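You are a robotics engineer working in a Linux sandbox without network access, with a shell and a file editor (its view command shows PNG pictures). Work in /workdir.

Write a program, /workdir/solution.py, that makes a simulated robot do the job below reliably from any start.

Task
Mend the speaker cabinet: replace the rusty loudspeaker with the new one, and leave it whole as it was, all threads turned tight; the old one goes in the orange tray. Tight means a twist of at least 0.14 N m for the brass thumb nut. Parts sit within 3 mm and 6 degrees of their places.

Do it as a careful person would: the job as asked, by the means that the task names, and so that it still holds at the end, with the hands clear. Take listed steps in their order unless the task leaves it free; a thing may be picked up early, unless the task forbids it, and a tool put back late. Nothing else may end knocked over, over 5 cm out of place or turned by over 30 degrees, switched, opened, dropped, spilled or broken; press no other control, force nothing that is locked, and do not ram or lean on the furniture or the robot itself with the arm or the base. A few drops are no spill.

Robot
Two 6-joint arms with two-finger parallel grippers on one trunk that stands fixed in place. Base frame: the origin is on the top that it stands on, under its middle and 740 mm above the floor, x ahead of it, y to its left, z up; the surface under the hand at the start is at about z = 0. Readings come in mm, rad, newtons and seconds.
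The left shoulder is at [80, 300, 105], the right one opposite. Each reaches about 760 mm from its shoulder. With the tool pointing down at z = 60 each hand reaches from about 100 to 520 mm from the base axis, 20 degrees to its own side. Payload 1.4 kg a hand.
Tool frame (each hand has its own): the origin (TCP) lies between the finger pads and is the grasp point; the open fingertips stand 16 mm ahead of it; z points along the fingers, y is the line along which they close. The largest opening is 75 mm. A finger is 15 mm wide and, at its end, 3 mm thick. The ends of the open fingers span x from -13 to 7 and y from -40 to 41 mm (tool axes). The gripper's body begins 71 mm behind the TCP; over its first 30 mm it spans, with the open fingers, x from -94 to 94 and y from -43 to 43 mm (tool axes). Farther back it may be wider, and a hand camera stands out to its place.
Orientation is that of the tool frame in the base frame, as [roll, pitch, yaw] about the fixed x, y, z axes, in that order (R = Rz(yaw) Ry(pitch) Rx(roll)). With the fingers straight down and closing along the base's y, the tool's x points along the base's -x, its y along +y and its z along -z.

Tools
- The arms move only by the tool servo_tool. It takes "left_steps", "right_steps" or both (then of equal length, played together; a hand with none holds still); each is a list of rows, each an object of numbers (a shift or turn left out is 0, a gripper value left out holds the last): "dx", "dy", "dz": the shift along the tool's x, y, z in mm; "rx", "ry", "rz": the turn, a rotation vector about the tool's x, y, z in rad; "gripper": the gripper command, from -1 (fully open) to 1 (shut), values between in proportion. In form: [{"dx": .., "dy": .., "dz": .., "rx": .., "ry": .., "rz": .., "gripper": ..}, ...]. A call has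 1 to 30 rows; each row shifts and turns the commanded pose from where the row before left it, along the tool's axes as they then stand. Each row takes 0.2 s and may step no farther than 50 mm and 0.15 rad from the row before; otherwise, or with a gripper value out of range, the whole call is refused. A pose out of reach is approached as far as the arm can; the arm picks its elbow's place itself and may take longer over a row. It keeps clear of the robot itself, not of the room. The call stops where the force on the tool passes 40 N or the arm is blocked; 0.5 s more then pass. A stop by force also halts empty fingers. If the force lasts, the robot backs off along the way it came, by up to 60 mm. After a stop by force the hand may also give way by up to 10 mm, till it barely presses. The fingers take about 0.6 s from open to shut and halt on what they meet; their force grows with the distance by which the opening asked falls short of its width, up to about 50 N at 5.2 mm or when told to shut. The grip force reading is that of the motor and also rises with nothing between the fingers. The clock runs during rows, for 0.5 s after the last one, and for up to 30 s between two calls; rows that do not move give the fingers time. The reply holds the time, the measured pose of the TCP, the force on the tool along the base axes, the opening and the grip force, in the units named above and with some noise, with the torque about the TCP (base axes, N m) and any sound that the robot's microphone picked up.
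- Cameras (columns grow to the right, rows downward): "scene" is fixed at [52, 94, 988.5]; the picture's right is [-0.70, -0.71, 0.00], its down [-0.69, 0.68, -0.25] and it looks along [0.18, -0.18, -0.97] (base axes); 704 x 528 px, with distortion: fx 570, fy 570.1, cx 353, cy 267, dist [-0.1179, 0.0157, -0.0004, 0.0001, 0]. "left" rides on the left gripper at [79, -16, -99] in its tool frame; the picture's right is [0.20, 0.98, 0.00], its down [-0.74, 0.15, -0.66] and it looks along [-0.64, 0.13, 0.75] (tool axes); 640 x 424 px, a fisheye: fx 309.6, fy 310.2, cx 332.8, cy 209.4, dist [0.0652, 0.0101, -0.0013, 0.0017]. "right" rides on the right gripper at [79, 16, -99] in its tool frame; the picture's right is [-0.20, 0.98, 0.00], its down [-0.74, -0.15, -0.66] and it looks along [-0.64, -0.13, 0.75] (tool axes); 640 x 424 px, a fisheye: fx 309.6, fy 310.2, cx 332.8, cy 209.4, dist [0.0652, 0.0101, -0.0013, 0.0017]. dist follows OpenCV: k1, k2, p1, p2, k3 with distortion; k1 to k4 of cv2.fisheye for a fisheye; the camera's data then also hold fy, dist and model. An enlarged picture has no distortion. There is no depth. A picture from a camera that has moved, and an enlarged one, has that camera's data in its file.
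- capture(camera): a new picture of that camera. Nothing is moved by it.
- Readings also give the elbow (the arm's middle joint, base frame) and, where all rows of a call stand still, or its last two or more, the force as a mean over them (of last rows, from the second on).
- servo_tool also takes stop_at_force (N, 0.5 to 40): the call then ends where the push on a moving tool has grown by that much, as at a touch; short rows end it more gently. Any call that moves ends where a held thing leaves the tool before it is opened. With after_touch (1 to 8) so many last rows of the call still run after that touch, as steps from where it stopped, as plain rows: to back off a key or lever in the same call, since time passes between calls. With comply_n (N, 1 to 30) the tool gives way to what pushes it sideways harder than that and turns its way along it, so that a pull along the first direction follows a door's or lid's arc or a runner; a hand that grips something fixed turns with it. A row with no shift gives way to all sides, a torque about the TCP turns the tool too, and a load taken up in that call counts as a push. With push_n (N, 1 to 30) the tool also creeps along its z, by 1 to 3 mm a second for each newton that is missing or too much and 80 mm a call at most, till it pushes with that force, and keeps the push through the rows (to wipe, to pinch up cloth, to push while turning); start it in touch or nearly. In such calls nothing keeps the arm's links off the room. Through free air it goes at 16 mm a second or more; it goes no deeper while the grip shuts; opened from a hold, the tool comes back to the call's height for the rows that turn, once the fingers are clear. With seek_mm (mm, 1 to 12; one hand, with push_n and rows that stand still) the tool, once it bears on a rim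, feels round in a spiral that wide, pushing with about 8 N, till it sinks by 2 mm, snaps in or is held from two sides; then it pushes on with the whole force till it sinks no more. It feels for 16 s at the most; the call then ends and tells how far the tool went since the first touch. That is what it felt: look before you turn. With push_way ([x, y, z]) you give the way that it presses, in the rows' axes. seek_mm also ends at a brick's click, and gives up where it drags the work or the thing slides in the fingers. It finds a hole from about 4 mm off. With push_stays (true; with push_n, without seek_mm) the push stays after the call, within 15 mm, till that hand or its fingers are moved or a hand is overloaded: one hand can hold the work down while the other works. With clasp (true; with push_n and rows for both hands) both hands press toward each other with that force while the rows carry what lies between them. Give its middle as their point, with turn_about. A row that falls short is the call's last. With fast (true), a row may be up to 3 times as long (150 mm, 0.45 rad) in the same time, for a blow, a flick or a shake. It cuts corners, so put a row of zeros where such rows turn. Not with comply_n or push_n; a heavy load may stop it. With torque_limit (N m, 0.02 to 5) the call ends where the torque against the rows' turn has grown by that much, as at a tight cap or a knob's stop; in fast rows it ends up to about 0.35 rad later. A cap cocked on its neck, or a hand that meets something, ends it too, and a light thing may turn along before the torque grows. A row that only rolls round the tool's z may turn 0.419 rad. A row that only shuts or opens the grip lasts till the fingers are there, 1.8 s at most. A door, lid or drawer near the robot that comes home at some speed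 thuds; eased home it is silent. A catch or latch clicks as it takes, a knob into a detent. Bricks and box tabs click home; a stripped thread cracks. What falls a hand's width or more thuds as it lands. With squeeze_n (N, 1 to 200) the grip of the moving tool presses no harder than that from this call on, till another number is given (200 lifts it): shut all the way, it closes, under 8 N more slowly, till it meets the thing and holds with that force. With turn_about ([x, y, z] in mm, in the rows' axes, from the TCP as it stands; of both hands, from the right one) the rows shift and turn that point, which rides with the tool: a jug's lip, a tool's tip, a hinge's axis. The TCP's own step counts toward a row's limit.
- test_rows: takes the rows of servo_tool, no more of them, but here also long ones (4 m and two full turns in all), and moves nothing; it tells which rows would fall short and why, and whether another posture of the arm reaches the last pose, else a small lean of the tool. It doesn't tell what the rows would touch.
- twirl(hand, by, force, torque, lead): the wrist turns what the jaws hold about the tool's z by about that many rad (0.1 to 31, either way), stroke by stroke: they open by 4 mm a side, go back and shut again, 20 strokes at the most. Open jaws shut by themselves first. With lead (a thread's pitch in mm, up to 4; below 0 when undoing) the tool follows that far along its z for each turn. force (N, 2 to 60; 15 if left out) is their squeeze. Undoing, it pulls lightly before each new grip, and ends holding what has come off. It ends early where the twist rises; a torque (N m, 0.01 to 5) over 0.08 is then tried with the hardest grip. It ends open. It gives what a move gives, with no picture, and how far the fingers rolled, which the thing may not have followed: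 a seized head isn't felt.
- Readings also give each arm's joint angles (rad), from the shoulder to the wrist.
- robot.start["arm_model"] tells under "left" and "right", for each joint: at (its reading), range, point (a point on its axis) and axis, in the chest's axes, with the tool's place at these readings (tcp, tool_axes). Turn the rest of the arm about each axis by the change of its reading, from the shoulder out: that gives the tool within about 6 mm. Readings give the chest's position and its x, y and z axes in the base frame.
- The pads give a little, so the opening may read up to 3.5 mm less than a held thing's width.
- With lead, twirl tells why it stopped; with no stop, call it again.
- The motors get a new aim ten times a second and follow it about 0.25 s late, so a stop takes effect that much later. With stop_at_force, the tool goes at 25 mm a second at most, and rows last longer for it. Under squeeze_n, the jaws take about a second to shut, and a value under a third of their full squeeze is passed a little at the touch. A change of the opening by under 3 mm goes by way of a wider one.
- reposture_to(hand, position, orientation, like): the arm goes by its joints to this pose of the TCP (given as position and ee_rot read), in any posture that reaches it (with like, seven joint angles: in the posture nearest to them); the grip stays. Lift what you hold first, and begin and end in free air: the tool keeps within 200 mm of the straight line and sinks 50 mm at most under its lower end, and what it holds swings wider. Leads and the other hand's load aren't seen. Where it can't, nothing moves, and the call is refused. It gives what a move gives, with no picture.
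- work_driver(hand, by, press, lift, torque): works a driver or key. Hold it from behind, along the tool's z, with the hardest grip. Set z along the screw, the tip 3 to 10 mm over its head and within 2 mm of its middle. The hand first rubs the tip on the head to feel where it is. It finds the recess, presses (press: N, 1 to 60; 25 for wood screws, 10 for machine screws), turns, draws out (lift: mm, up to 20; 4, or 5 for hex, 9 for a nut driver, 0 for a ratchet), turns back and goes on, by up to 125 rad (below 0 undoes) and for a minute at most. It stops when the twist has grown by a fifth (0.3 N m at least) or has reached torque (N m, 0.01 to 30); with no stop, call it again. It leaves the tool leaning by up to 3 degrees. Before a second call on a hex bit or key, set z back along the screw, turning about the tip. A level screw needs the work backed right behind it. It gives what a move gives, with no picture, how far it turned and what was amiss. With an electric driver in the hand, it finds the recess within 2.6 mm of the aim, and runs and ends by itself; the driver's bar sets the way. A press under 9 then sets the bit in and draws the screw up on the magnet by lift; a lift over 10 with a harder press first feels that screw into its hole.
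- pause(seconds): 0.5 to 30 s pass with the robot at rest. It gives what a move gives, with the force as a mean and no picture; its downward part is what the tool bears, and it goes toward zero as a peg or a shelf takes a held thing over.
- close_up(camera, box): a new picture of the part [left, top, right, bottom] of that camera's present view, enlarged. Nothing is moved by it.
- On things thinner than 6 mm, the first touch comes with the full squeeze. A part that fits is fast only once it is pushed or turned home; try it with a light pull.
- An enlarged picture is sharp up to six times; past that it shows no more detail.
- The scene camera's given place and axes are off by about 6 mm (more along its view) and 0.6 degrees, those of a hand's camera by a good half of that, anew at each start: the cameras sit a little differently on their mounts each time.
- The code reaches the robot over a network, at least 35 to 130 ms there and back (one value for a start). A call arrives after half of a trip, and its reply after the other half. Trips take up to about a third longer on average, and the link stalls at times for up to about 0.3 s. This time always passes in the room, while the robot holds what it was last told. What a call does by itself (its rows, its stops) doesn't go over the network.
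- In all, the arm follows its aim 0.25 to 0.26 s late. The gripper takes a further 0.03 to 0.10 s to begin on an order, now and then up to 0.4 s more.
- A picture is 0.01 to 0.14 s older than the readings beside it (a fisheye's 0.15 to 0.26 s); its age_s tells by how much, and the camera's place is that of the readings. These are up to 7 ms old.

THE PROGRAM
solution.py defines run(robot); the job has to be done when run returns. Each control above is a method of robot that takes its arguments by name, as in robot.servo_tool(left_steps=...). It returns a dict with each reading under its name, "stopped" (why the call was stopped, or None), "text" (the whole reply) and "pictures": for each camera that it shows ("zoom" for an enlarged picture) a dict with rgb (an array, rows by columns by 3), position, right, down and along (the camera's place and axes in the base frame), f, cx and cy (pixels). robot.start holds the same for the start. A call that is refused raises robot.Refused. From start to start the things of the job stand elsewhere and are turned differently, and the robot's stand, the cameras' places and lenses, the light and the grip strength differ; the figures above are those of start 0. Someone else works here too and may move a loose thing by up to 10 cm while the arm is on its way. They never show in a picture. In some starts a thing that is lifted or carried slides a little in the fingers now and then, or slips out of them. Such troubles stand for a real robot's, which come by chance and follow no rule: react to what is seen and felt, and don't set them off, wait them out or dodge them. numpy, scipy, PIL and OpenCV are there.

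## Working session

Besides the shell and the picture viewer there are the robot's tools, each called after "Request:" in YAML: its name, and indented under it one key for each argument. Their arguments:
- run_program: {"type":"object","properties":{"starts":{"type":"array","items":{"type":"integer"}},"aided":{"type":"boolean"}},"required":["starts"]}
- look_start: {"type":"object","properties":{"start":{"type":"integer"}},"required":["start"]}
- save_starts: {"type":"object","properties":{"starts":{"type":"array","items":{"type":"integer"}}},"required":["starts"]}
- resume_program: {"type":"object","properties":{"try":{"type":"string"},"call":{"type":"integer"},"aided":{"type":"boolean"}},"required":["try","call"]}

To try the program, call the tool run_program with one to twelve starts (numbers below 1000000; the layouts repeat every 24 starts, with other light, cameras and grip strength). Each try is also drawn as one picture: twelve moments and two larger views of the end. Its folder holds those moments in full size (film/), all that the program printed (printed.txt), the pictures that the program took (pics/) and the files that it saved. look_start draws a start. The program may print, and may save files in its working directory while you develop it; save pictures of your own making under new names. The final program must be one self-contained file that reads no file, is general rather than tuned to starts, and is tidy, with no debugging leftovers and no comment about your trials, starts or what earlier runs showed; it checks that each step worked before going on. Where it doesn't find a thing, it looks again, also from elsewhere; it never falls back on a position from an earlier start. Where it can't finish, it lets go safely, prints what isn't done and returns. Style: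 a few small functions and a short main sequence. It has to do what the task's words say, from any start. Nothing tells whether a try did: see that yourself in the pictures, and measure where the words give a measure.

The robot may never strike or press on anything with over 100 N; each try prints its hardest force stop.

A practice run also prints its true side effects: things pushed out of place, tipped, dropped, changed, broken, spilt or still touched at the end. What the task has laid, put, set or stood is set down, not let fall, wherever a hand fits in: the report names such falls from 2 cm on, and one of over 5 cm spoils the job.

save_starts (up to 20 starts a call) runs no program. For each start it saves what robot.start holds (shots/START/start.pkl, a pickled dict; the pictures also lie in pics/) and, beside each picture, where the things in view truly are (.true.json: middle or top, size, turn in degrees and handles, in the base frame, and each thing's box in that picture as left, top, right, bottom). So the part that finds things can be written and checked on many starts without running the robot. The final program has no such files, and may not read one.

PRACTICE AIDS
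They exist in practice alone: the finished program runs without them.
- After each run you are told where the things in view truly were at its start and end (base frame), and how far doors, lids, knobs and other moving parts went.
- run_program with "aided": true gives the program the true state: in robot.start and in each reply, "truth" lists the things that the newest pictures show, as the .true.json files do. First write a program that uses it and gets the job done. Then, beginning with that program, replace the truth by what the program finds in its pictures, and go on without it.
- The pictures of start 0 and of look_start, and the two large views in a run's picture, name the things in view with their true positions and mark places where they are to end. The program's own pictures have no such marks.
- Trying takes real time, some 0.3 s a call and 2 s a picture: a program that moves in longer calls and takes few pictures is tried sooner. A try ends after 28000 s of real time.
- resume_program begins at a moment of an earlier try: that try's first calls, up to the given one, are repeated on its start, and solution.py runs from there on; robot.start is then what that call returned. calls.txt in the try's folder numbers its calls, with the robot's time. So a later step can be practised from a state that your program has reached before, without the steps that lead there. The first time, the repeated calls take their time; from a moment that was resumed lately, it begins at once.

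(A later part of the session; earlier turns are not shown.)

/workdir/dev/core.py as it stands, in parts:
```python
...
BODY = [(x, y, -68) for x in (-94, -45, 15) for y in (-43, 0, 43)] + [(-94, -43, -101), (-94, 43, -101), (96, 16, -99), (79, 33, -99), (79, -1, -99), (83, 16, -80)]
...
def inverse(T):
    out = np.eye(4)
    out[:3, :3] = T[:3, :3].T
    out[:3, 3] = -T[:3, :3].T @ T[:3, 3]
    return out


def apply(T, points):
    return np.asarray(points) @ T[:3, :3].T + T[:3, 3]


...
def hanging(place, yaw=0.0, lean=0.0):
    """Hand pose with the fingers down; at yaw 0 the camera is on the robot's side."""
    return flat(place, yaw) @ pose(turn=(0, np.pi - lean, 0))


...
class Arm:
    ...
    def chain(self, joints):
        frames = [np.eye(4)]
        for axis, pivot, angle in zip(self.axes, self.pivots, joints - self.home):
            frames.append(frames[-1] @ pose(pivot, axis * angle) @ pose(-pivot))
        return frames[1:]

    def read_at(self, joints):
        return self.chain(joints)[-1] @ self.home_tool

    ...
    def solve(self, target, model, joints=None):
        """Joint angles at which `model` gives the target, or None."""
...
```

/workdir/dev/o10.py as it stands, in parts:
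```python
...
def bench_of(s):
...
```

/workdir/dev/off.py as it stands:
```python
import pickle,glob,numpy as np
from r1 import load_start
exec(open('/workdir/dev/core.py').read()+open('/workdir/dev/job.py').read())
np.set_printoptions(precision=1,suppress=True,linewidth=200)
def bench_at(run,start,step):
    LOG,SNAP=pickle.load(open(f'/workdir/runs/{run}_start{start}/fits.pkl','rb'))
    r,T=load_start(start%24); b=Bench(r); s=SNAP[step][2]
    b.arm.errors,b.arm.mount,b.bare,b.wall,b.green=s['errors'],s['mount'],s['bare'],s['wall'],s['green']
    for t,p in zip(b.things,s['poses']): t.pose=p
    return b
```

View /workdir/runs/029_start1/film.png

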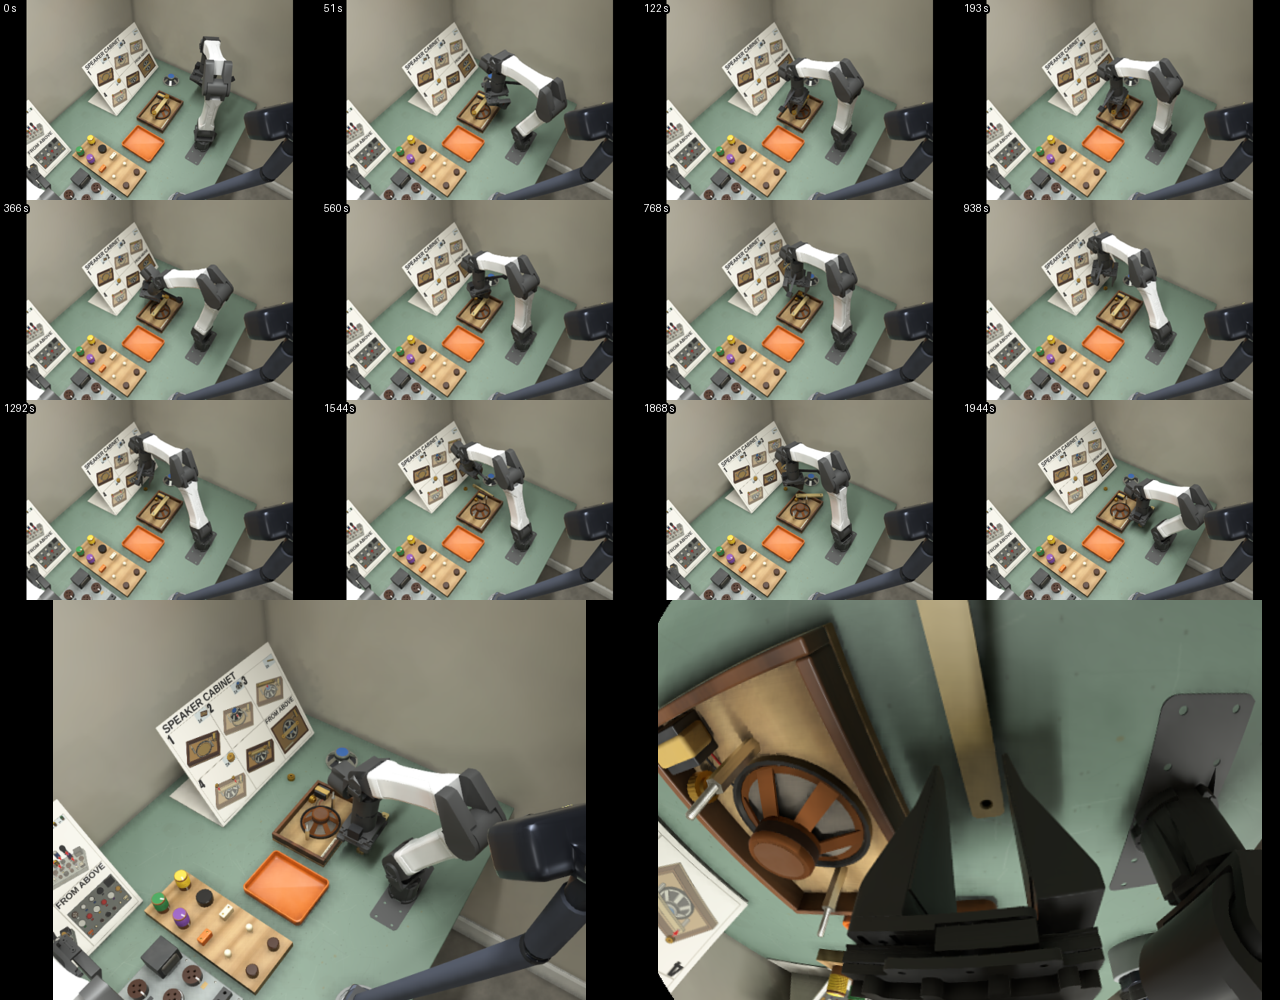

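```bash
cd /workdir; awk '$1>=840 && $1<=1100' runs/029_start1/trace.txt | cut -c1-260 | head -90
```

```text
 840.6  587   FELL thumb nut [([378.0, -399.0, 22.0], [53.0, 49.0, 22.0], 90), ([484.0, -442.0, 7.0], [99.0, 154.0, 6.0], 180)]
 840.6  587  ! travel the thumb nut slipped out of the fingers
 840.6  587  ===== park nut
 840.6  587  < parking nut = Place[ 204.  -400.     0.   -88.8] 
 840.6  587  > find nut
 842.9  589   > hunt nut
 845.1  590    < travel [ 319.9 -363.9  111.5  159.4] = None [-0.39 -0.21  0.14] 
 845.1  591    < spot cabinet  0 =  [0.85, 0.85] [ 327.4 -347.2    0.5  -88.7] true [324.0, -351.0, 36.0] -88.0 tilt 0
 846.8  592    < travel [ 349.9 -408.9  111.5  159.4] = None [ 0.37 -0.41 -1.25] 
 846.8  593    < spot cabinet  0 =  [0.89, 0.89] [ 327.5 -348.6    0.   -88.7] true [324.0, -351.0, 36.0] -88.0 tilt 0
 846.8  593    askew [591, 593] ['[ 490. -441.    3.] 128 0.88', '[ 491. -442.    2.] 128 0.88'] cpu 6.9
 846.8  594    askew [594] ['[ 489. -441.   12.] 179 0.92', '[ 490. -441.   -5.] 1 0.80'] cpu 1.0
 846.8  595    askew [595] ['[ 373. -395.   26.] 89 0.83', '[ 379. -397.   18.] 19 0.58'] cpu 0.9
 846.8  596    askew [596] ['[ 373. -395.   26.] 89 0.84', '[ 392. -397.   22.] 83 0.64'] cpu 1.1
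 846.8  596   < hunt nut = True [ 489.4 -440.9   12.  -180. ] tilt 179 astray True true [484.0, -442.0, 7.0] 65.0 tilt 180
 846.8  596  < choose_grasp nut Place[ 204.  -400.     0.   -88.8] = [ 2.3  5.6 -1.3 67.5] skew 2.41 hand z [ 0.27 -0.63 -0.73] y [0.92 0.38 0.02] room 14
 846.8  596  > pick nut [ 2.3  5.6 -1.3 67.5]
 868.4  598   < travel [ 487.1 -435.2   13.3  111.7] = None [-1.37 -0.48 -0.33] 
 868.4  599   < spot nut  =  [0.9, 0.91] [ 489.1 -441.7   12.  -180. ] true [484.0, -442.0, 7.0] 65.0 tilt 180
 871.4  601    < spot nut  =  [0.93, 0.93] [ 489.4 -443.6   12.1 -180. ] true [484.0, -442.0, 7.0] 65.0 tilt 180
 872.3  603    < spot nut  =  [0.82, 0.82] [ 489.6 -445.    12.1 -180. ] true [484.0, -442.0, 7.0] 65.0 tilt 180
 872.3  603   < line_up nut [  2.2   5.2 -29.3  67.5] 2 = None [ 0.69 -1.43  1.08  0.11  0.12  0.28]
 874.2  605    < spot nut  =  [0.82, 0.81] [ 488.7 -444.8   12.2 -180. ] true [484.0, -442.0, 7.0] 65.0 tilt 180
 875.0  607    < spot nut  =  [0.85, 0.85] [ 487.6 -442.9   12.4 -180. ] true [484.0, -442.0, 7.0] 65.0 tilt 180
 875.9  609    < spot nut  =  [0.85, 0.85] [ 487.5 -441.5   12.4 -180. ] true [484.0, -442.0, 7.0] 65.0 tilt 180
 876.8  611    < spot nut  =  [0.84, 0.83] [ 487.  -439.6   12.3 -180. ] true [484.0, -442.0, 7.0] 65.0 tilt 180
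 877.6  613    < spot nut  =  [0.84, 0.84] [ 487.1 -438.4   12.2 -180. ] true [484.0, -442.0, 7.0] 65.0 tilt 180
 878.5  615    < spot nut  =  [0.85, 0.85] [ 487.6 -436.5   12.1 -180. ] true [484.0, -442.0, 7.0] 65.0 tilt 180
 879.5  617    < spot nut  =  [0.86, 0.86] [ 488.  -437.    12.1 -180. ] true [484.0, -442.0, 7.0] 65.0 tilt 180
 880.3  619    < spot nut  =  [0.85, 0.85] [ 488.  -435.7   12.  -180. ] true [484.0, -442.0, 7.0] 65.0 tilt 180
 880.3  619   ! line_up the hand doesn't get to the thumb nut
 880.3  619  ! pick the hand doesn't get to the thumb nut
 880.3  619  < parking nut = Place[ 204.  -400.     0.   -88.7] 
 880.3  619  > find nut
 884.0  621   > hunt nut
 887.0  622    < travel [ 400.8 -362.4  111.5  163.8] = None [ 2.05  1.53 -0.02] 
 887.0  623    < spot cabinet  0 =  [0.89, 0.89] [ 327.6 -346.     0.2  -88.5] true [324.0, -351.0, 36.0] -88.0 tilt 0
 888.8  624    < travel [ 430.8 -407.4  111.5  163.8] = None [-0.91 -0.97  0.48] 
 888.8  625    askew [623, 625] ['[ 488. -438.    5.] 132 0.83', '[ 487. -438.    6.] 133 0.82'] cpu 6.8
 888.8  626    askew [626] ['[ 487. -439.   14.] 179 0.93', '[ 488. -440.   -3.] 1 0.79'] cpu 1.0
 888.8  627    askew [627] ['[ 375. -395.   23.] 90 0.72', '[ 376. -395.   21.] 67 0.68'] cpu 1.1
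 888.8  628    askew [628] ['[ 375. -395.   23.] 90 0.78', '[ 392. -396.   23.] 91 0.61'] cpu 1.2
 888.8  628   < hunt nut = True [ 487.1 -439.3   14.  -180. ] tilt 179 astray True true [484.0, -442.0, 7.0] 65.0 tilt 180
 888.8  628  < choose_grasp nut Place[ 204.  -400.     0.   -88.7] = [ 0.   6.1 -1.3 90. ] skew 2.40 hand z [ 0.02 -0.68 -0.73] y [1.   0.   0.02] room 15
 888.8  628  > pick nut [ 0.   6.1 -1.3 90. ]
 911.7  630   < travel [ 487.1 -433.2   15.3   88.9] = None [ 1.18 -0.45  0.7 ] 
 911.7  631   < spot nut  =  [0.9, 0.89] [ 487.7 -438.4   14.  -180. ] true [484.0, -442.0, 7.0] 65.0 tilt 180
 914.7  633    < spot nut  =  [0.94, 0.94] [ 487.8 -439.4   14.  -180. ] true [484.0, -442.0, 7.0] 65.0 tilt 180
 914.7  633   < line_up nut [  0.    5.8 -29.3  90. ] 2 = None [-0.62 -1.13 -1.71 -0.54 -0.06 -0.13]
 916.7  635    < spot nut  =  [0.88, 0.88] [ 487.3 -438.6   13.9 -180. ] true [484.0, -442.0, 7.0] 65.0 tilt 180
 917.5  637    < spot nut  =  [0.87, 0.87] [ 487.  -439.2   13.9 -180. ] true [484.0, -442.0, 7.0] 65.0 tilt 180
 918.4  639    < spot nut  =  [0.84, 0.84] [ 486.7 -439.4   13.8 -180. ] true [484.0, -442.0, 7.0] 65.0 tilt 180
 919.3  641    < spot nut  =  [0.85, 0.84] [ 486.5 -437.    13.6 -180. ] true [484.0, -442.0, 7.0] 65.0 tilt 180
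 920.2  643    < spot nut  =  [0.82, 0.83] [ 486.7 -436.5   13.5 -180. ] true [484.0, -442.0, 7.0] 65.0 tilt 180
 921.0  645    < spot nut  =  [0.79, 0.8] [ 487.4 -434.    13.3 -180. ] true [484.0, -442.0, 7.0] 65.0 tilt 180
 921.9  647    < spot nut  =  [0.82, 0.82] [ 487.8 -433.9   13.2 -180. ] true [484.0, -442.0, 7.0] 65.0 tilt 180
 922.8  649    < spot nut  =  [0.75, 0.75] [ 488.  -432.7   13.1 -180. ] true [484.0, -442.0, 7.0] 65.0 tilt 180
 922.8  649   ! line_up the hand doesn't get to the thumb nut
 922.8  649  ! pick the hand doesn't get to the thumb nut
 922.8  649  < parking nut = Place[ 204.  -400.     0.   -88.5] 
 922.8  649  > find nut
 926.6  651   > hunt nut
 929.1  652    < travel [ 417.6 -338.8  111.5  118.3] = None [ 0.27 -0.82  1.66] 
 929.1  653    < spot cabinet  0 =  [0.87, 0.87] [ 327.  -347.6   -0.6  -88.9] true [324.0, -351.0, 36.0] -88.0 tilt 0
 930.8  654    < travel [ 447.6 -383.8  111.5  118.3] = None [ 0.99 -0.48 -0.46] 
 930.8  655    askew [653, 655] ['[ 486. -436.    0.] 9 0.90', '[ 486. -436.    0.] 10 0.90'] cpu 6.8
 930.8  656    askew [656] ['[ 487. -439.   14.] 179 0.93', '[ 487. -440.   -3.] 1 0.79'] cpu 1.0
 930.8  656   < hunt nut = True [ 487.  -439.4   13.8 -180. ] tilt 179 astray True true [484.0, -442.0, 7.0] 65.0 tilt 180
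 930.8  656  < choose_grasp nut Place[ 204.  -400.     0.   -88.5] = [  4.4  -4.4  -1.2 -45. ] skew 2.39 hand z [ 0.49  0.47 -0.73] y [-0.71  0.71 -0.02] room 13
 930.8  656  > pick nut [  4.4  -4.4  -1.2 -45. ]
 957.8  659   < travel [ 482.6 -443.8   15.1 -133.9] = None [-0.93  3.24 -0.42] 
 957.8  660   < spot nut  =  [0.92, 0.92] [ 487.6 -439.6   13.8 -180. ] true [484.0, -442.0, 7.0] 65.0 tilt 180
 960.9  662    < spot nut  =  [0.93, 0.93] [ 489.2 -437.7   13.8 -180. ] true [484.0, -442.0, 7.0] 65.0 tilt 180
 960.9  662   < line_up nut [  4.4  -4.4 -29.2 -45. ] 2 = None [ 0.68  0.96 -1.14 -0.05  0.09 -0.25]
 962.7  664    < spot nut  =  [0.82, 0.83] [ 486.8 -439.2   13.7 -180. ] true [484.0, -442.0, 7.0] 65.0 tilt 180
 963.6  666    < spot nut  =  [0.83, 0.83] [ 487.6 -438.7   13.7 -180. ] true [484.0, -442.0, 7.0] 65.0 tilt 180
 964.5  668    < spot nut  =  [0.74, 0.74] [ 485.7 -440.4   13.6 -180. ] true [484.0, -442.0, 7.0] 65.0 tilt 180
 965.3  670    < spot nut  =  [0.68, 0.69] [ 484.4 -442.7   13.6 -180. ] true [484.0, -442.0, 7.0] 65.0 tilt 180
 966.2  672    < spot nut  =  [0.67, 0.67] [ 483.9 -444.    13.5 -180. ] true [484.0, -442.0, 7.0] 65.0 tilt 180
 967.1  674    < spot nut  =  [0.65, 0.65] [ 483.3 -444.7   13.5  180. ] true [484.0, -442.0, 7.0] 65.0 tilt 180
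 968.0  676    < spot nut  =  [0.68, 0.69] [ 484.1 -444.6   13.4  180. ] true [484.0, -442.0, 7.0] 65.0 tilt 180
 968.8  678    < spot nut  =  [0.63, 0.63] [ 482.4 -446.    13.4  180. ] true [484.0, -442.0, 7.0] 65.0 tilt 180
 968.8  678   ! line_up the hand doesn't get to the thumb nut
 968.8  678  ! pick the hand doesn't get to the thumb nut
 968.8  678  < parking nut = Place[ 204.  -400.     0.   -88.9] 
 968.8  678  > find nut
 972.8  680   > hunt nut
 976.9  681    < travel [ 330.6 -342.2  111.5 -145.8] = None [1.65 0.57 1.93] 
 976.9  682    < spot cabinet  0 =  [0.79, 0.79] [ 327.3 -347.6    0.5  -88.4] true [324.0, -351.0, 36.0] -88.0 tilt 0
 978.7  683    < travel [ 360.6 -387.2  111.5 -145.8] = None [-2.27 -1.04 -0.39] 
```

```bash
cd /workdir; tail -25 runs/029_start33/trace.txt | cut -c1-240; echo; awk '$1>=1125 && $1<=1330' runs/029_start26/trace.txt | grep -v "askew\|spot cab" | cut -c1-230 | head -50
```

```text
    def mv(t, *a, **k): m(t, *a, **k); L.append('%s%s' % (np.round(gap(target, bench.arm.hand())[:3], 1), bench.arm.push()))
                        ~^^^^^^^^^^^^
  File "solution.py", line 861, in move
    return self.go(between(self.arm.hand(), target, stride), **options)
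           ~~~~~~~^^^^^^^^^^^^^^^^^^^^^^^^^^^^^^^^^^^^^^^^^^^^^^^^^^^^^
  File "solution.py", line 852, in go
    stopped = self.arm.follow(poses, **options)
  File "solution.py", line 498, in follow
    if self.call(rows[first:first + 30], **options):
       ~~~~~~~~~^^^^^^^^^^^^^^^^^^^^^^^^^^^^^^^^^^^
  File "solution.py", line 1402, in call
    return _call(self, rows, **o)
  File "solution.py", line 486, in call
    self.reply = self.robot.servo_tool(right_steps=rows, **options)
                 ~~~~~~~~~~~~~~~~~~~~~^^^^^^^^^^^^^^^^^^^^^^^^^^^^^
  File "solution.py", line 1326, in call
    r = getattr(self.r, n)(**k); STATE['n'] = STATE.get('n', 0) + 1
           ~~~~~~~~~~~~^^
Refused: row 10 steps farther than a row can; nothing moved

 505.7  402  end fmax 22.07804339156892

1125.2  752   FELL clamp bar [([101.0, -336.0, 5.0], [4.0, -136.0, 6.0], 180)]
1125.2  752  ! travel the clamp bar slipped out of the fingers
1125.2  752  ===== park bar
1125.2  752  < parking bar = Place[ 356.  -456.     0.  -125.6] 
1125.2  752  > find bar
1128.0  754   > hunt bar
1128.0  755     * ["right hand out of reach, approached as far as the arm can: row 10 (row 10: the arm would meet the robot's body; short by 2.0 mm and 0.052 rad)"] [-1.1, 1.1, -1.3]
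1133.7  756    < travel [ 154.  -279.6  111.5  158.9] = None [ 4.68 53.81  6.2 ] 
1133.7  758     * ["right hand out of reach, approached as far as the arm can: row 2 (row 2: the arm would meet the robot's body; short by 7.0 mm and 0.105 rad)"] [-0.1, 0.1, -0.7]
1135.0  758    < travel [ 124.  -324.6  111.5  158.9] = None [-25.32   8.81   6.2 ] 
1151.6  760    < travel [ 177.3 -226.5  136.5 -161.9] = None [-1.15 -0.44 -0.33] 
1153.8  762    < travel [ 147.3 -271.5  136.5 -161.9] = None [-1.48  0.1  -0.21] 
1169.7  764    < travel [ 175.9 -266.9  136.5  172.1] = None [ 2.78 -1.85  0.22] 
1172.4  766    < travel [ 145.9 -311.9  136.5  172.1] = None [-2.11  0.73  0.55] 
1188.7  768    < travel [ 201.7 -237.3  136.5 -171. ] = None [ 3.09 -0.41  0.83] 
1190.9  770    < travel [ 171.7 -282.3  136.5 -171. ] = None [-2.52 -0.47 -0.26] 
1206.9  772    < travel [ 208.9 -350.1  136.5  141.3] = None [2.28 0.08 0.12] 
1209.4  774    < travel [ 178.9 -395.1  136.5  141.3] = None [-0.42  0.61 -0.69] 
1225.1  776    < travel [ 269.8 -331.   146.5  157.1] = None [ 0.76 -1.97 -0.05] 
1227.1  778    < travel [ 239.8 -376.   146.5  157.1] = None [-1.03  1.76 -0.34] 
1242.4  780    < travel [ 195.5 -419.2  146.5  122.7] = None [-1.35 -0.08  0.25] 
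1244.7  782    < travel [ 165.5 -464.2  146.5  122.7] = None [ 2.27 -1.36  0.14] 
1261.1  784    < travel [ 276.5 -287.3  146.5 -162.8] = None [-0.16  0.96 -1.  ] 
1263.2  786    < travel [ 246.5 -242.3  146.5 -162.8] = None [-1.74 -0.18 -0.11] 
1278.1  788    < travel [ 211.3 -192.1  146.5 -128.4] = None [0.55 0.33 1.16] 
1280.4  790    < travel [ 181.3 -147.1  146.5 -128.4] = None [2.72 1.04 0.15] 
1297.0  792    < travel [ 222.3 -346.2  146.5 -134.2] = None [-2.38 -0.36 -1.98] 
1299.5  794    < travel [ 192.3 -391.2  146.5 -134.2] = None [0.21 1.14 0.61] 
1299.5  795   < hunt bar = True [ 101.1 -334.2    4.1   77.9] tilt 10 astray True true [101.0, -336.0, 5.0] 77.0 tilt 180
1299.5  795  < choose_grasp bar Place[ 356.  -456.     0.  -125.6] = [-52.9  -0.   17.   -0. ] skew 2.43 hand z [-0.1   0.23 -0.97] y [ 0.96 -0.22 -0.15] room 11
1299.5  795  > pick bar [-52.9  -0.   17.   -0. ]
1319.7  797   < travel [  93.  -385.    25.2   75.4] = None [ 1.69  0.2  -0.46] 
1319.7  798   < spot bar  =  [0.77, 0.67] [ 100.2 -331.9    3.4   78.4] true [101.0, -336.0, 5.0] 77.0 tilt 180
1319.7  799    * ["right hand out of reach, approached as far as the arm can: row 4 (row 4: the arm would meet the robot's body; short by 4.0 mm and 0.0 rad)"] [-0.7, 0.2, 1.1]
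1321.7  800    < spot bar  =  [0.66, 0.71] [ 100.3 -332.1    2.6   78.6] true [101.0, -336.0, 5.0] 77.0 tilt 180
1321.7  801    * ["right hand out of reach, approached as far as the arm can: row 1 (row 1: the arm would meet the robot's body; short by 8.0 mm and 0.0 rad)"] [-0.8, -0.3, 1.4]
1322.7  802    < spot bar  =  [0.71, 0.71] [ 100.1 -332.2    1.9   78.7] true [101.0, -336.0, 5.0] 77.0 tilt 180
1322.7  803    * ["right hand out of reach, approached as far as the arm can: row 1 (row 1: the arm would meet the robot's body; short by 8.0 mm and 0.0 rad)"] [-0.5, -0.3, 0.8]
1323.7  804    < spot bar  =  [0.71, 0.71] [  99.9 -332.4    1.3   78.6] true [101.0, -336.0, 5.0] 77.0 tilt 180
1323.7  805    * ["right hand out of reach, approached as far as the arm can: row 1 (row 1: the arm would meet the robot's body; short by 8.0 mm and 0.0 rad)"] [0.0, -0.2, 0.9]
1324.7  806    < spot bar  =  [0.7, 0.7] [  99.7 -332.8    0.8   78.6] true [101.0, -336.0, 5.0] 77.0 tilt 180
1324.7  807    * ["right hand out of reach, approached as far as the arm can: row 1 (row 1: the arm would meet the robot's body; short by 9.0 mm and 0.0 rad)"] [-0.6, 0.9, 1.0]
1325.7  808    < spot bar  =  [0.71, 0.73] [  99.5 -333.     0.4   78.5] true [101.0, -336.0, 5.0] 77.0 tilt 180
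1325.7  809    * ["right hand out of reach, approached as far as the arm can: row 1 (row 1: the arm would meet the robot's body; short by 9.0 mm and 0.0 rad)"] [0.0, 0.2, -0.1]
1326.7  810    < spot bar  =  [0.71, 0.72] [  99.4 -333.1   -0.    78.5] true [101.0, -336.0, 5.0] 77.0 tilt 180
1326.7  811    * ["right hand out of reach, approached as far as the arm can: row 1 (row 1: the arm would meet the robot's body; short by 9.0 mm and 0.0 rad)"] [-0.4, 0.7, 0.8]
1327.7  812    < spot bar  =  [0.72, 0.72] [  99.3 -333.3   -0.3   78.5] true [101.0, -336.0, 5.0] 77.0 tilt 180
1327.7  813    * ["right hand out of reach, approached as far as the arm can: row 1 (row 1: the arm would meet the robot's body; short by 9.0 mm and 0.0 rad)"] [-0.7, 0.9, 0.7]
1328.7  814    < spot bar  =  [0.72, 0.72] [  99.2 -333.5   -0.6   78.5] true [101.0, -336.0, 5.0] 77.0 tilt 180
1328.7  814   ! line_up the hand doesn't get to the clamp bar
```

```bash
cd /workdir; for s in 10 13 16 26 7; do grep -B7 "! line_up something" runs/029_start$s/trace.txt | grep "choose_grasp\|line_up\|\* " | cut -c1-250 | head -12; echo; done
```

```text
 286.2  198   < line_up nut [-35.7   0.   13.3  -0. ] 2 = None [-0.71  0.94 -0.89  0.29  0.16  0.65]
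 286.2  199    * ["stopped in row 3 (right hand): the force on the tool changed by as much as was asked; the commanded pose now lies on the row's line, as far along as the tool got"] [0.8, -0.5, -0.6]
 288.9  200   ! line_up something is in the way at the thumb nut
 644.0  446   < line_up nut [ -33.5    0.    24.1 -180. ] 2 = None [ 1.61  0.06 -1.79  0.01 -0.01 -0.05]
 644.0  447    * ["stopped in row 3 (right hand): the force on the tool changed by as much as was asked; the commanded pose now lies on the row's line, as far along as the tool got"] [-1.4, 0.7, 1.7]
 647.0  448   ! line_up something is in the way at the thumb nut
 748.2  510  < choose_grasp nut Place[ 196.  -412.     0.   -91.6] = [ 0.   6.1 -1.4 90. ] skew 2.41 hand z [-0.01 -0.68 -0.73] y [ 1.   -0.   -0.01] room 15
 771.4  515   < line_up nut [  0.    5.6 -29.3  90. ] 2 = None [ 0.89  0.99 -0.28 -0.13 -0.01 -0.13]
 775.0  519   ! line_up something is in the way at the thumb nut
1304.6  870   ! line_up something is in the way at the clamp bar
1311.8  876  < choose_grasp bar Place[ 140.  -456.     0.   -91.6] = [   6.4   -9.6    4.5 -146.5] skew 1.57 hand z [ 0.24  0.56 -0.79] y [ 0.96 -0.02  0.28] room -1
1335.2  881   < line_up bar [   6.   -33.6    4.5 -146.5] 2 = None [-0.65 -0.68 -0.86 -0.01 -0.29  0.05]

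 356.9  266   < line_up nut [ -2.1   5.1 -29.3 112.5] 2 = None [ 0.63  0.56 -1.66 -0.31 -0.42 -0.04]
 356.9  267    * ["stopped in row 3 (right hand): the force on the tool changed by as much as was asked; the commanded pose now lies on the row's line, as far along as the tool got"] [0.0, 3.3, 2.8]
 359.7  268   ! line_up something is in the way at the thumb nut
 445.9  313   < line_up nut [  0.   3. -31.  90.] 2 = None [-1.09  0.99 -2.35 -0.27 -0.18  0.2 ]
 445.9  314    * ["stopped in row 4 (right hand): the force on the tool changed by as much as was asked; the commanded pose now lies on the row's line, as far along as the tool got"] [-2.1, 0.2, 2.5]
 448.5  315   ! line_up something is in the way at the thumb nut
 485.3  330   < line_up nut [ -0.1   0.3 -31.1 -67.5] 2 = None [-1.17  0.84 -0.41 -0.    0.34 -0.16]
 485.3  331    * ["stopped in row 3 (right hand): the force on the tool changed by as much as was asked; the commanded pose now lies on the row's line, as far along as the tool got"] [-0.9, 1.8, 2.3]
 487.7  332   ! line_up something is in the way at the thumb nut
 503.5  342  < choose_grasp nut Place[ 224.  -444.     0.   -96.9] = [-1.5 -3.6 -2.9 67.5] skew 2.71 hand z [-0.15  0.36 -0.92] y [ 0.92  0.38 -0.  ] room -4
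 522.5  346    * ["stopped in row 4 (right hand): the force on the tool changed by as much as was asked; the commanded pose now lies on the row's line, as far along as the tool got"] [-1.6, 0.0, 0.2]
 525.2  347   ! line_up something is in the way at the thumb nut

 579.7  437  < choose_grasp nut Place[332.  -92.    0.  -75.6] = [ 0.   0.  17.5 90. ] skew 0.00 hand z [ 0.  0. -1.] y [-0.21  0.98  0.  ] room -4
 588.6  442   < line_up nut [ 0.   0.  37.5 90. ] 2 = None [-0.31  0.67 -0.07  0.09 -0.02  0.06]
 588.6  443    * ["stopped in row 3 (right hand): the force on the tool changed by as much as was asked; the commanded pose now lies on the row's line, as far along as the tool got"] [-1.9, -4.8, 0.4]
 590.7  444   ! line_up something is in the way at the thumb nut
 595.0  448  < choose_grasp nut Place[332.  -92.    0.  -75.7] = [ 0.   0.  17.5 90. ] skew 0.00 hand z [ 0.  0. -1.] y [-0.22  0.98  0.  ] room -3
 602.3  453   < line_up nut [ 0.   0.  37.5 90. ] 2 = None [-0.12  0.97 -1.9   0.1   0.33  0.01]
 602.3  454    * ["stopped in row 3 (right hand): the force on the tool changed by as much as was asked; the commanded pose now lies on the row's line, as far along as the tool got"] [-2.0, -3.1, 0.3]
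 604.5  455   ! line_up something is in the way at the thumb nut
 611.0  459  < choose_grasp nut Place[332.  -92.    0.  -75.3] = [  -0.    -0.    17.5 -180. ] skew 0.00 hand z [-0.  0. -1.] y [-0.98 -0.22  0.  ] room -2
 618.2  464   < line_up nut [  -0.    -0.    37.5 -180. ] 2 = None [ 1.35  0.88 -0.84  0.49 -0.37  0.11]
 618.2  465    * ["stopped in row 3 (right hand): the force on the tool changed by as much as was asked; the commanded pose now lies on the row's line, as far along as the tool got"] [0.8, 2.1, 1.1]
 621.0  466   ! line_up something is in the way at the thumb nut

 336.3  254  < choose_grasp nut Place[ 360.  -352.     0.   -96.8] = [  -0.3   -0.8   17.5 -112.5] skew 0.10 hand z [ 0.09 -0.04 -1.  ] y [0.38 0.93 0.  ] room -1
 355.8  259   < line_up nut [  -0.3   -0.8   37.5 -112.5] 2 = None [-1.36  0.03 -1.2  -0.07 -0.07  0.12]
 355.8  260    * ["stopped in row 3 (right hand): the force on the tool changed by as much as was asked; the commanded pose now lies on the row's line, as far along as the tool got"] [-2.2, 2.0, -1.1]
 358.5  261   ! line_up something is in the way at the thumb nut
 363.9  265  < choose_grasp nut Place[ 360. -352.    0.  -97.] = [  -1.3   -1.3   17.3 -135. ] skew 0.20 hand z [ 0.14 -0.14 -0.98] y [0.7  0.71 0.  ] room -3
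 374.2  270   < line_up nut [  -1.3   -1.3   37.3 -135. ] 2 = None [ 0.41  0.97  0.04  0.13 -0.04  0.27]
 374.2  271    * ["stopped in row 2 (right hand): the force on the tool changed by as much as was asked; the commanded pose now lies on the row's line, as far along as the tool got"] [-4.3, 1.9, 3.7]
 377.0  272   ! line_up something is in the way at the thumb nut
 381.5  276  < choose_grasp nut Place[ 360.  -352.     0.   -96.7] = [  -1.3   -1.3   17.3 -135. ] skew 0.20 hand z [ 0.14 -0.14 -0.98] y [0.7  0.71 0.  ] room -1
 390.2  281   < line_up nut [  -1.3   -1.3   37.3 -135. ] 2 = None [-0.68  0.16  0.33  0.01  0.08  0.03]
 393.7  285   ! line_up something is in the way at the thumb nut
 400.8  289  < choose_grasp nut Place[ 360. -352.    0.  -97.] = [ -1.7   0.7  17.3 -22.5] skew 0.20 hand z [-0.07 -0.18 -0.98] y [-0.93  0.37  0.  ] room -3

 411.8  308   < line_up nut [  0.    6.2 -29.3  90. ] 2 = None [ 0.01 -1.04 -0.86 -0.48  0.16  0.07]
 420.0  322   ! line_up something is in the way at the thumb nut
 453.8  336   < line_up nut [  2.2   5.4 -29.3  67.5] 2 = None [-0.95 -0.96  1.63 -0.24 -0.04  0.28]
 459.1  344   ! line_up something is in the way at the thumb nut
1026.2  710  < choose_grasp nut Place[ 392.  -392.     0.   -79.3] = [  1.3  -1.3  17.3 -45. ] skew 0.20 hand z [ 0.19  0.05 -0.98] y [-0.25  0.97  0.  ] room 0
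1036.1  715   < line_up nut [  1.3  -1.3  37.3 -45. ] 2 = None [-0.51  0.06 -1.09  0.15  0.11 -0.08]
1036.1  716    * ["stopped in row 3 (right hand): the force on the tool changed by as much as was asked; the commanded pose now lies on the row's line, as far along as the tool got"] [0.2, 0.4, -1.8]
1038.6  717   ! line_up something is in the way at the thumb nut
1054.6  728   < line_up nut [   1.3    1.3   37.3 -135. ] 2 = None [ 1.29 -0.64  0.6  -0.11 -0.42  0.14]
1054.6  729    * ["stopped in row 2 (right hand): the force on the tool changed by as much as was asked; the commanded pose now lies on the row's line, as far along as the tool got"] [-3.7, 1.6, -0.7]
1056.7  730   ! line_up something is in the way at the thumb nut
1063.6  734  < choose_grasp nut Place[ 392.  -392.     0.   -79.4] = [  0.   -0.   17.5 -22.5] skew 0.00 hand z [ 0.  0. -1.] y [-0.61  0.79  0.  ] room -4
```

```bash
cd /workdir; awk '$1>=409 && $1<=510' runs/029_start33/trace.txt | grep -v "askew\|spot cab\|^  *File\|^    " | cut -c1-330 | head -50
```

```text
 409.4  311   FELL thumb nut [([353.0, -327.0, 20.0], [-16.0, 40.0, 19.0], 46), ([316.0, -421.0, 64.0], [71.0, -9.0, 64.0], 0)]
 409.4  311  ! travel the thumb nut slipped out of the fingers
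 409.4  311  ===== park nut
 409.4  311  < parking nut = Place[ 200. -412.    0.  -82.] 
 409.4  311  > find nut
 411.6  313   > hunt nut
 414.7  314    < travel [ 290.2 -269.8  111.5  176.8] = None [-0.14  0.91 -2.13] 
 416.4  316    < travel [ 320.2 -314.8  111.5  176.8] = None [1.81 0.37 0.78] 
 416.4  320   < hunt nut = True [ 354.6 -318.1   18.3   42.4] tilt 46 astray True true [353.0, -327.0, 20.0] -60.0 tilt 46
 416.4  320  < choose_grasp nut Place[ 200. -412.    0.  -82.] = [ -5.8   2.4  15.  157.5] skew 0.76 hand z [ 0.12 -0.25 -0.96] y [-0.43  0.86 -0.28] room 2
 416.4  320  > pick nut [ -5.8   2.4  15.  157.5]
 435.8  322   < travel [ 357.9 -311.7   32.9 -153.6] = None [-0.34 -2.8  -0.18] 
 435.8  323   < spot nut  =  [0.98, 0.99] [ 355.2 -318.7   19.1   42.4] true [353.0, -327.0, 20.0] -60.0 tilt 46
 438.0  325    < spot nut  =  [0.86, 0.86] [ 355.1 -318.2   18.3   42.3] true [353.0, -327.0, 20.0] -60.0 tilt 46
 438.0  325   < line_up nut [-23.7   9.8  35.2 157.5] 2 = None [-0.29  1.2  -2.08  0.03 -0.32 -0.62]
 440.0  327    < spot nut  =  [0.85, 0.85] [ 354.5 -320.1   18.4   42. ] true [353.0, -327.0, 20.0] -60.0 tilt 46
 440.9  329    < spot nut  =  [0.71, 0.7] [ 354.1 -320.1   18.6   41.9] true [353.0, -327.0, 20.0] -60.0 tilt 46
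 440.9  329   < line_up nut [ -5.8   2.4  15.  157.5] 1 = None [-0.18  0.17  0.64  0.28  0.16  0.07]
 445.4  334  < pick nut [ -5.8   2.4  15.  157.5] = None F [-0.1, 1.4, -1.9] Mz -0.02 w 20.8 
 445.4  334  > put Place[ 200. -412.    0.  -82.]
 447.1  336   < check_hold =  [0.72, 0.36, 0.36, 0.72, 0.54, 0.43, 0.36, 0.59, 0.44] [ 3.2  0.2 16.5] tilt [-39.29  -0.28]
 447.1  336   < choose_goal Place[ 200. -412.    0.  -82.] =  [ 200.  -412.     0.1  -37. ] tilt 0.01 room 15
 451.5  337   < travel [ 195.4 -404.4   14.3  120.6] = None [-1.36 -1.49 -2.74] 
 451.5  339   < check_hold =  [0.68, 0.35, 0.36, 0.06, 0.59, 0.69, 0.26, 0.55, 0.29] [ 3.    0.12 16.86] tilt [-39.43  -0.34]
 451.5  340   * ["right hand out of reach, approached as far as the arm can: row 1 (row 1: the arm would meet the robot's body; short by 14.0 mm and 0.0 rad)"] [0.3, 0.1, 1.4]
 455.8  343   lower [-0.9  1.  82.5]-0.8 [-0.   1.1 82.1]1.2 [-0.   1.1 82. ]1.6
 457.0  345   < check_hold =  [0.71, 0.36, 0.38, 0.7, 0.59, 0.7, 0.25, 0.56, 0.3] [ 3.15  0.15 16.64] tilt [-39.55  -0.36]
 457.0  346   * ["right hand out of reach, approached as far as the arm can: row 2 (row 2: the arm would meet the robot's body; short by 14.0 mm and 0.0 rad)"] [0.2, 0.2, 0.8]
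 460.8  348   lower [ 0.5  1.1 79.5]1.4 [ 0.5  1.1 79.5]0.8
 461.9  350   < check_hold =  [0.71, 0.33, 0.33, 0.12, 0.59, 0.71, 0.34, 0.58, 0.3] [ 3.11  0.14 16.7 ] tilt [-39.51  -0.37]
 461.9  351   * ["right hand out of reach, approached as far as the arm can: row 2 (row 2: the arm would meet the robot's body; short by 12.0 mm and 0.0 rad)"] [1.2, -0.9, 2.4]
 466.9  354   lower [-0.1  1.  77.6]1.6 [ 0.7  0.7 76.7]1.3 [ 0.8  0.7 76.7]0.7
 468.1  356   < check_hold =  [0.71, 0.35, 0.33, 0.71, 0.6, 0.7, 0.22, 0.56, 0.3] [ 3.15  0.14 16.64] tilt [-39.54  -0.36]
 468.1  357   * ["right hand out of reach, approached as far as the arm can: row 2 (row 2: the arm would meet the robot's body; short by 14.0 mm and 0.0 rad)"] [1.0, 0.4, 1.7]
 471.7  359   lower [ 2.6  1.1 75.5]1.2 [ 2.6  1.2 75.5]1.1
 472.9  361   < check_hold =  [0.71, 0.36, 0.36, 0.7, 0.61, 0.7, 0.25, 0.55, 0.29] [ 3.12  0.13 16.68] tilt [-39.54  -0.34]
 472.9  362   * ["right hand out of reach, approached as far as the arm can: row 1 (row 1: the arm would meet the robot's body; short by 8.0 mm and 0.0 rad)"] [0.6, 0.2, 1.0]
 476.1  364   lower [-0.1 -0.8 80.8]0.5 [-0.1 -0.8 80.7]0.4
 477.3  366   < check_hold =  [0.71, 0.36, 0.38, 0.7, 0.61, 0.67, 0.26, 0.56, 0.29] [ 3.16  0.14 16.62] tilt [-39.55  -0.32]
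 477.3  367   * ["right hand out of reach, approached as far as the arm can: row 2 (row 2: the arm would meet the robot's body; short by 13.0 mm and 0.0 rad)"] [0.9, -0.8, 1.5]
 480.8  369   lower [-0.7  2.4 80.4]1.6 [-0.7  2.4 80.4]0.7
 482.0  370  ! put the thumb nut doesn't go into its place
 482.0  370  < parking nut = Place[ 196.  -412.     0.   -82.3] 
 482.0  370  > put Place[ 196.  -412.     0.   -82.3]
 482.8  372   < check_hold =  [0.7, 0.38, 0.35, 0.7, 0.62, 0.7, 0.26, 0.58, 0.31] [ 3.06  0.1  16.78] tilt [-39.48  -0.26]
 482.8  372   < choose_goal Place[ 196.  -412.     0.   -82.3] =  [ 196.  -412.     0.1   52.7] tilt 0.01 room 13
 482.8  373    * ["right hand out of reach, approached as far as the arm can: row 2 (row 2: the arm would meet the robot's body; short by 1.0 mm and 0.087 rad)"] [1.0, 1.6, 0.7]
 484.4  373   < travel [ 188.  -416.6   14.5 -149.8] = None [ -8.51 -12.88  -7.61] 
 484.4  375   < check_hold =  [0.71, 0.35, 0.37, 0.71, 0.6, 0.69, 0.34, 0.57, 0.3] [ 3.13  0.12 16.68] tilt [-39.53  -0.26]
 484.4  376   * ["right hand out of reach, approached as far as the arm can: row 1 (row 1: the arm would meet the robot's body; short by 7.0 mm and 0.122 rad)"] [0.9, 0.1, 1.1]
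```

```bash
cd /workdir/dev; cat o10.py | head -50; cat logs.py | head -60; grep -h "meet the robot" ../runs/02[679]_*/trace.txt | wc -l; ls ../runs/029_start33; head -5 ../runs/029_start33/calls.txt | cut -c1-300
```

```text
from logs import *
import time,re
def bench_of(s):
    for d in sorted(glob.glob('/workdir/runs/02[345]_start%d'%s),reverse=True):
        run=d.split('/')[-1][:3]
        try: SN=pickle.load(open(d+'/fits.pkl','rb'))[1]; snap=SN[1][2] if run!='025' else pickle.load(open(d+'/drops.pkl','rb'))[0]['snap']
        except Exception as e: continue
        r,T=load_start(s); b=Bench(r); b.arm.errors,b.arm.mount,b.bare,b.wall,b.green=snap['errors'],snap['mount'],snap['bare'],snap['wall'],snap['green']
        for t,p in zip(b.things,snap['poses']): t.pose=p
        known=np.any([b.bare]+[t.distance(TABLE)<10 for t in b.others()],0); b.unknown=CELL*cv2.distanceTransform(np.uint8(~known),cv2.DIST_L2,5)
        return b
def parts(self,hand,opening,thing=None):
    arm=self.arm; joints=arm.solve(hand,arm.true_at)
    if joints is None: return None
    body = np.vstack([apply(hand, BODY), apply(hand @ inverse(arm.read_at(joints)) @ arm.chain(joints)[3], arm.wrist)])
    points = np.vstack([body, apply(hand, finger_points(opening))])
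    cells = np.clip(np.int32((body - TABLE[0, 0])[:, :2] / CELL), 0, np.array(self.bare.shape) - 1)
    gaps = [300 * arm.slack(joints), points[:, 1].min() - self.wall, np.hypot(*points[:, :2].T).min() - 50,
                np.maximum(np.hypot(*(points[:, :2] - arm.pivots[0, :2]).T) - 55, points[:, 2] - 160).min(),
                body[:, 2].min(), (0.6 * body[:, 2] + 20 - self.unknown[cells[:, 0], cells[:, 1]]).min()]
    return np.round(gaps).astype(int),[int(t.clearance(points)) for t in self.others(thing)],np.round(joints,2)
if __name__=='__main__':
  for s in (6,23,4):
    b=bench_of(s); print(s,b.tray.pose[:2,3],b.cabinet.pose[:2,3])
    for n in b.nuts: n.pose=flat((400,-700,0))
    b.bar.pose=flat((400,-700,0))
    P=Place(b.tray, turned(TRAY_FLOOR * UP, 8), 10, 2.5, 14); t=b.rusty
    for lean in (0,.1,.2,.3):
        best_=[]
        for g in t.grasps(lean):
            h=t.frame()@g; best_.append((access(b,t,h),g))
        best_.sort(key=lambda x:-x[0]); here,g=best_[0]
        goal=max(P.poses,key=lambda q:access(b,t,P.frame()@q@g)); h=P.frame()@goal@g
        print(lean,[round(x[0]) for x in best_[:3]],round(access(b,t,h)),parts(b,h,55,t),parts(b,b.clear(h),55,t))
from off import *
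import os,json,cv2
class Run:
    def __init__(s,d):
        s.d=d; s.LOG,s.SNAP=pickle.load(open(d+'/fits.pkl','rb'))
        s.FILES=sorted(glob.glob(d+'/pics/*.png'),key=lambda f:int(os.path.basename(f).split('_')[0]))[3:]
        s.CALLS=[int(l.split()[0]) for l in open(d+'/calls.txt') if 'capture' in l or 'close_up' in l]; s.last=(None,None)
    def pic(s,i):
        if s.last[0]==i: return s.last[1]
        f=s.FILES[s.CALLS.index(i)]; j=json.load(open(f[:-4]+'.json')); p={k:(np.array(v) if isinstance(v,list) else v) for k,v in j.items()}
        p['rgb']=cv2.imread(f)[:,:,::-1].copy(); s.last=(i,p); return p
    def view(s,l): return View(s.pic(l['id']),l['camera']).hide(l['hand'],hand_hulls(l['opening']))
122
calls.txt
film
film.png
fits.pkl
pics
printed.txt
solution.py
trace.txt
1 4.9 s servo_tool
2 4.9 s capture
3 5.0 s close_up
4 7.4 s servo_tool
5 7.5 s capture
```

```bash
cd /workdir/dev; cat > o14.py <<'E'
from o10 import *
b=bench_of(6); arm=b.arm; arm.errors=np.zeros(20)
print(arm.pivots, arm.limits)
def rep(name,h):
    q=arm.solve(h,arm.true_at)
    if q is None: print(name,None); return
    body=np.vstack([apply(h,BODY),apply(h@inverse(arm.read_at(q))@arm.chain(q)[3],arm.wrist)])
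    r=np.hypot(*(body[:,:2]-arm.pivots[0,:2]).T)
    ch=arm.chain(q); sh=arm.pivots[1]; sh=apply(ch[0],arm.pivots[1]); el=apply(ch[1],arm.pivots[2])
    u=(el-sh)/np.linalg.norm(el-sh); t=np.clip((body-sh)@u,0,np.linalg.norm(el-sh)); d=np.linalg.norm(body-sh-np.outer(t,u),axis=1)
    k=d.argmin(); print(name,'q',q.round(2),'min r',r.min().round(),body[r.argmin()].round(),'upper arm dist',d[k].round(),body[k].round(), 'sh',sh.round(),'el',el.round())
rep('stuck26',hanging((149.3,-333.4,105.3),np.radians(158.9-180),0.1))
rep('ok26',hanging((147.3,-271.5,136.5),np.radians(-161.9+180),0.1))
rep('ok26',hanging((145.9,-311.9,136.5),np.radians(172.1-180),0.1))
rep('stuck33',hanging((195.4,-404.4,95),np.radians(120.6-180),np.radians(39.5)))
rep('ok33',hanging((195.4,-404.4,105),np.radians(120.6-180),np.radians(39.5)))
rep('stuck33b',hanging((196,-404,100),np.radians(-149.8+180),np.radians(39.5)))
rep('reg',hanging((200,-412,17),np.radians(-43),0))
rep('reg',hanging((200,-412,100),np.radians(-43),0))
rep('reg',hanging((166,-204,37),np.radians(48),0))
E
python3 o14.py; grep -h "meet the robot" ../runs/02[67]_*/trace.txt | cut -c1-200 | head
```

```text
[[  59.9 -300.1   64.1]
 [  79.9 -300.   105. ]
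 [ 190.9 -299.6  344.6]
 [ 441.7 -298.7  371.9]
 [ 481.1 -298.6  297.8]
 [ 441.5 -298.6  262.6]] [[-2.6  3. ]
 [-1.5  2.1]
 [ 0.   3.1]
 [-1.5  1.5]
 [ 0.   3.1]
 [-2.1  2.1]]
stuck26 q [-0.4 -0.6  2.3  1.4  1.6  0. ] min r 7.0 [  66. -302.  196.] upper arm dist 33.0 [  57. -281.  194.] sh [  79. -307.  105.] el [ -67. -253.  319.]
ok26 q [ 0.3 -0.6  2.2  1.5  1.6  0. ] min r 4.0 [  64. -300.  227.] upper arm dist 46.0 [  42. -289.  225.] sh [  79. -294.  105.] el [ -67. -342.  320.]
ok26 q [-0.1 -0.6  2.2  1.5  1.6  0. ] min r 2.0 [  58. -301.  227.] upper arm dist 44.0 [  44. -282.  225.] sh [  80. -303.  105.] el [ -76. -281.  317.]
stuck33 q [-0.4 -0.9  2.5  0.9  2.   0.5] min r 72.0 [ 131. -298.  121.] upper arm dist 56.0 [ 131. -298.  121.] sh [  78. -308.  105.] el [-108. -228.  274.]
ok33 q [-0.4 -0.9  2.5  0.9  2.   0.5] min r 72.0 [ 131. -298.  131.] upper arm dist 60.0 [ 131. -298.  131.] sh [  78. -308.  105.] el [-107. -229.  276.]
stuck33b q [-1.1 -0.4  2.3  1.3  0.9 -1.6] min r 116.0 [ 127. -394.  143.] upper arm dist 103.0 [ 127. -394.  143.] sh [  69. -318.  105.] el [  17. -220.  345.]
reg q [-0.7 -0.1  2.4  0.9  1.6  0.1] min r 88.0 [ 141. -335.  116.] upper arm dist 70.0 [ 141. -335.  116.] sh [  75. -313.  105.] el [  57. -298.  368.]
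reg q [-0.7 -0.2  2.1  1.2  1.6  0.1] min r 88.0 [ 141. -335.  199.] upper arm dist 84.0 [ 141. -335.  199.] sh [  75. -313.  105.] el [  38. -282.  365.]
reg q [ 0.8 -0.3  2.4  1.   1.6 -0.1] min r 46.0 [  90. -265.  136.] upper arm dist 34.0 [  90. -265.  136.] sh [  74. -286.  105.] el [  22. -336.  359.]
```

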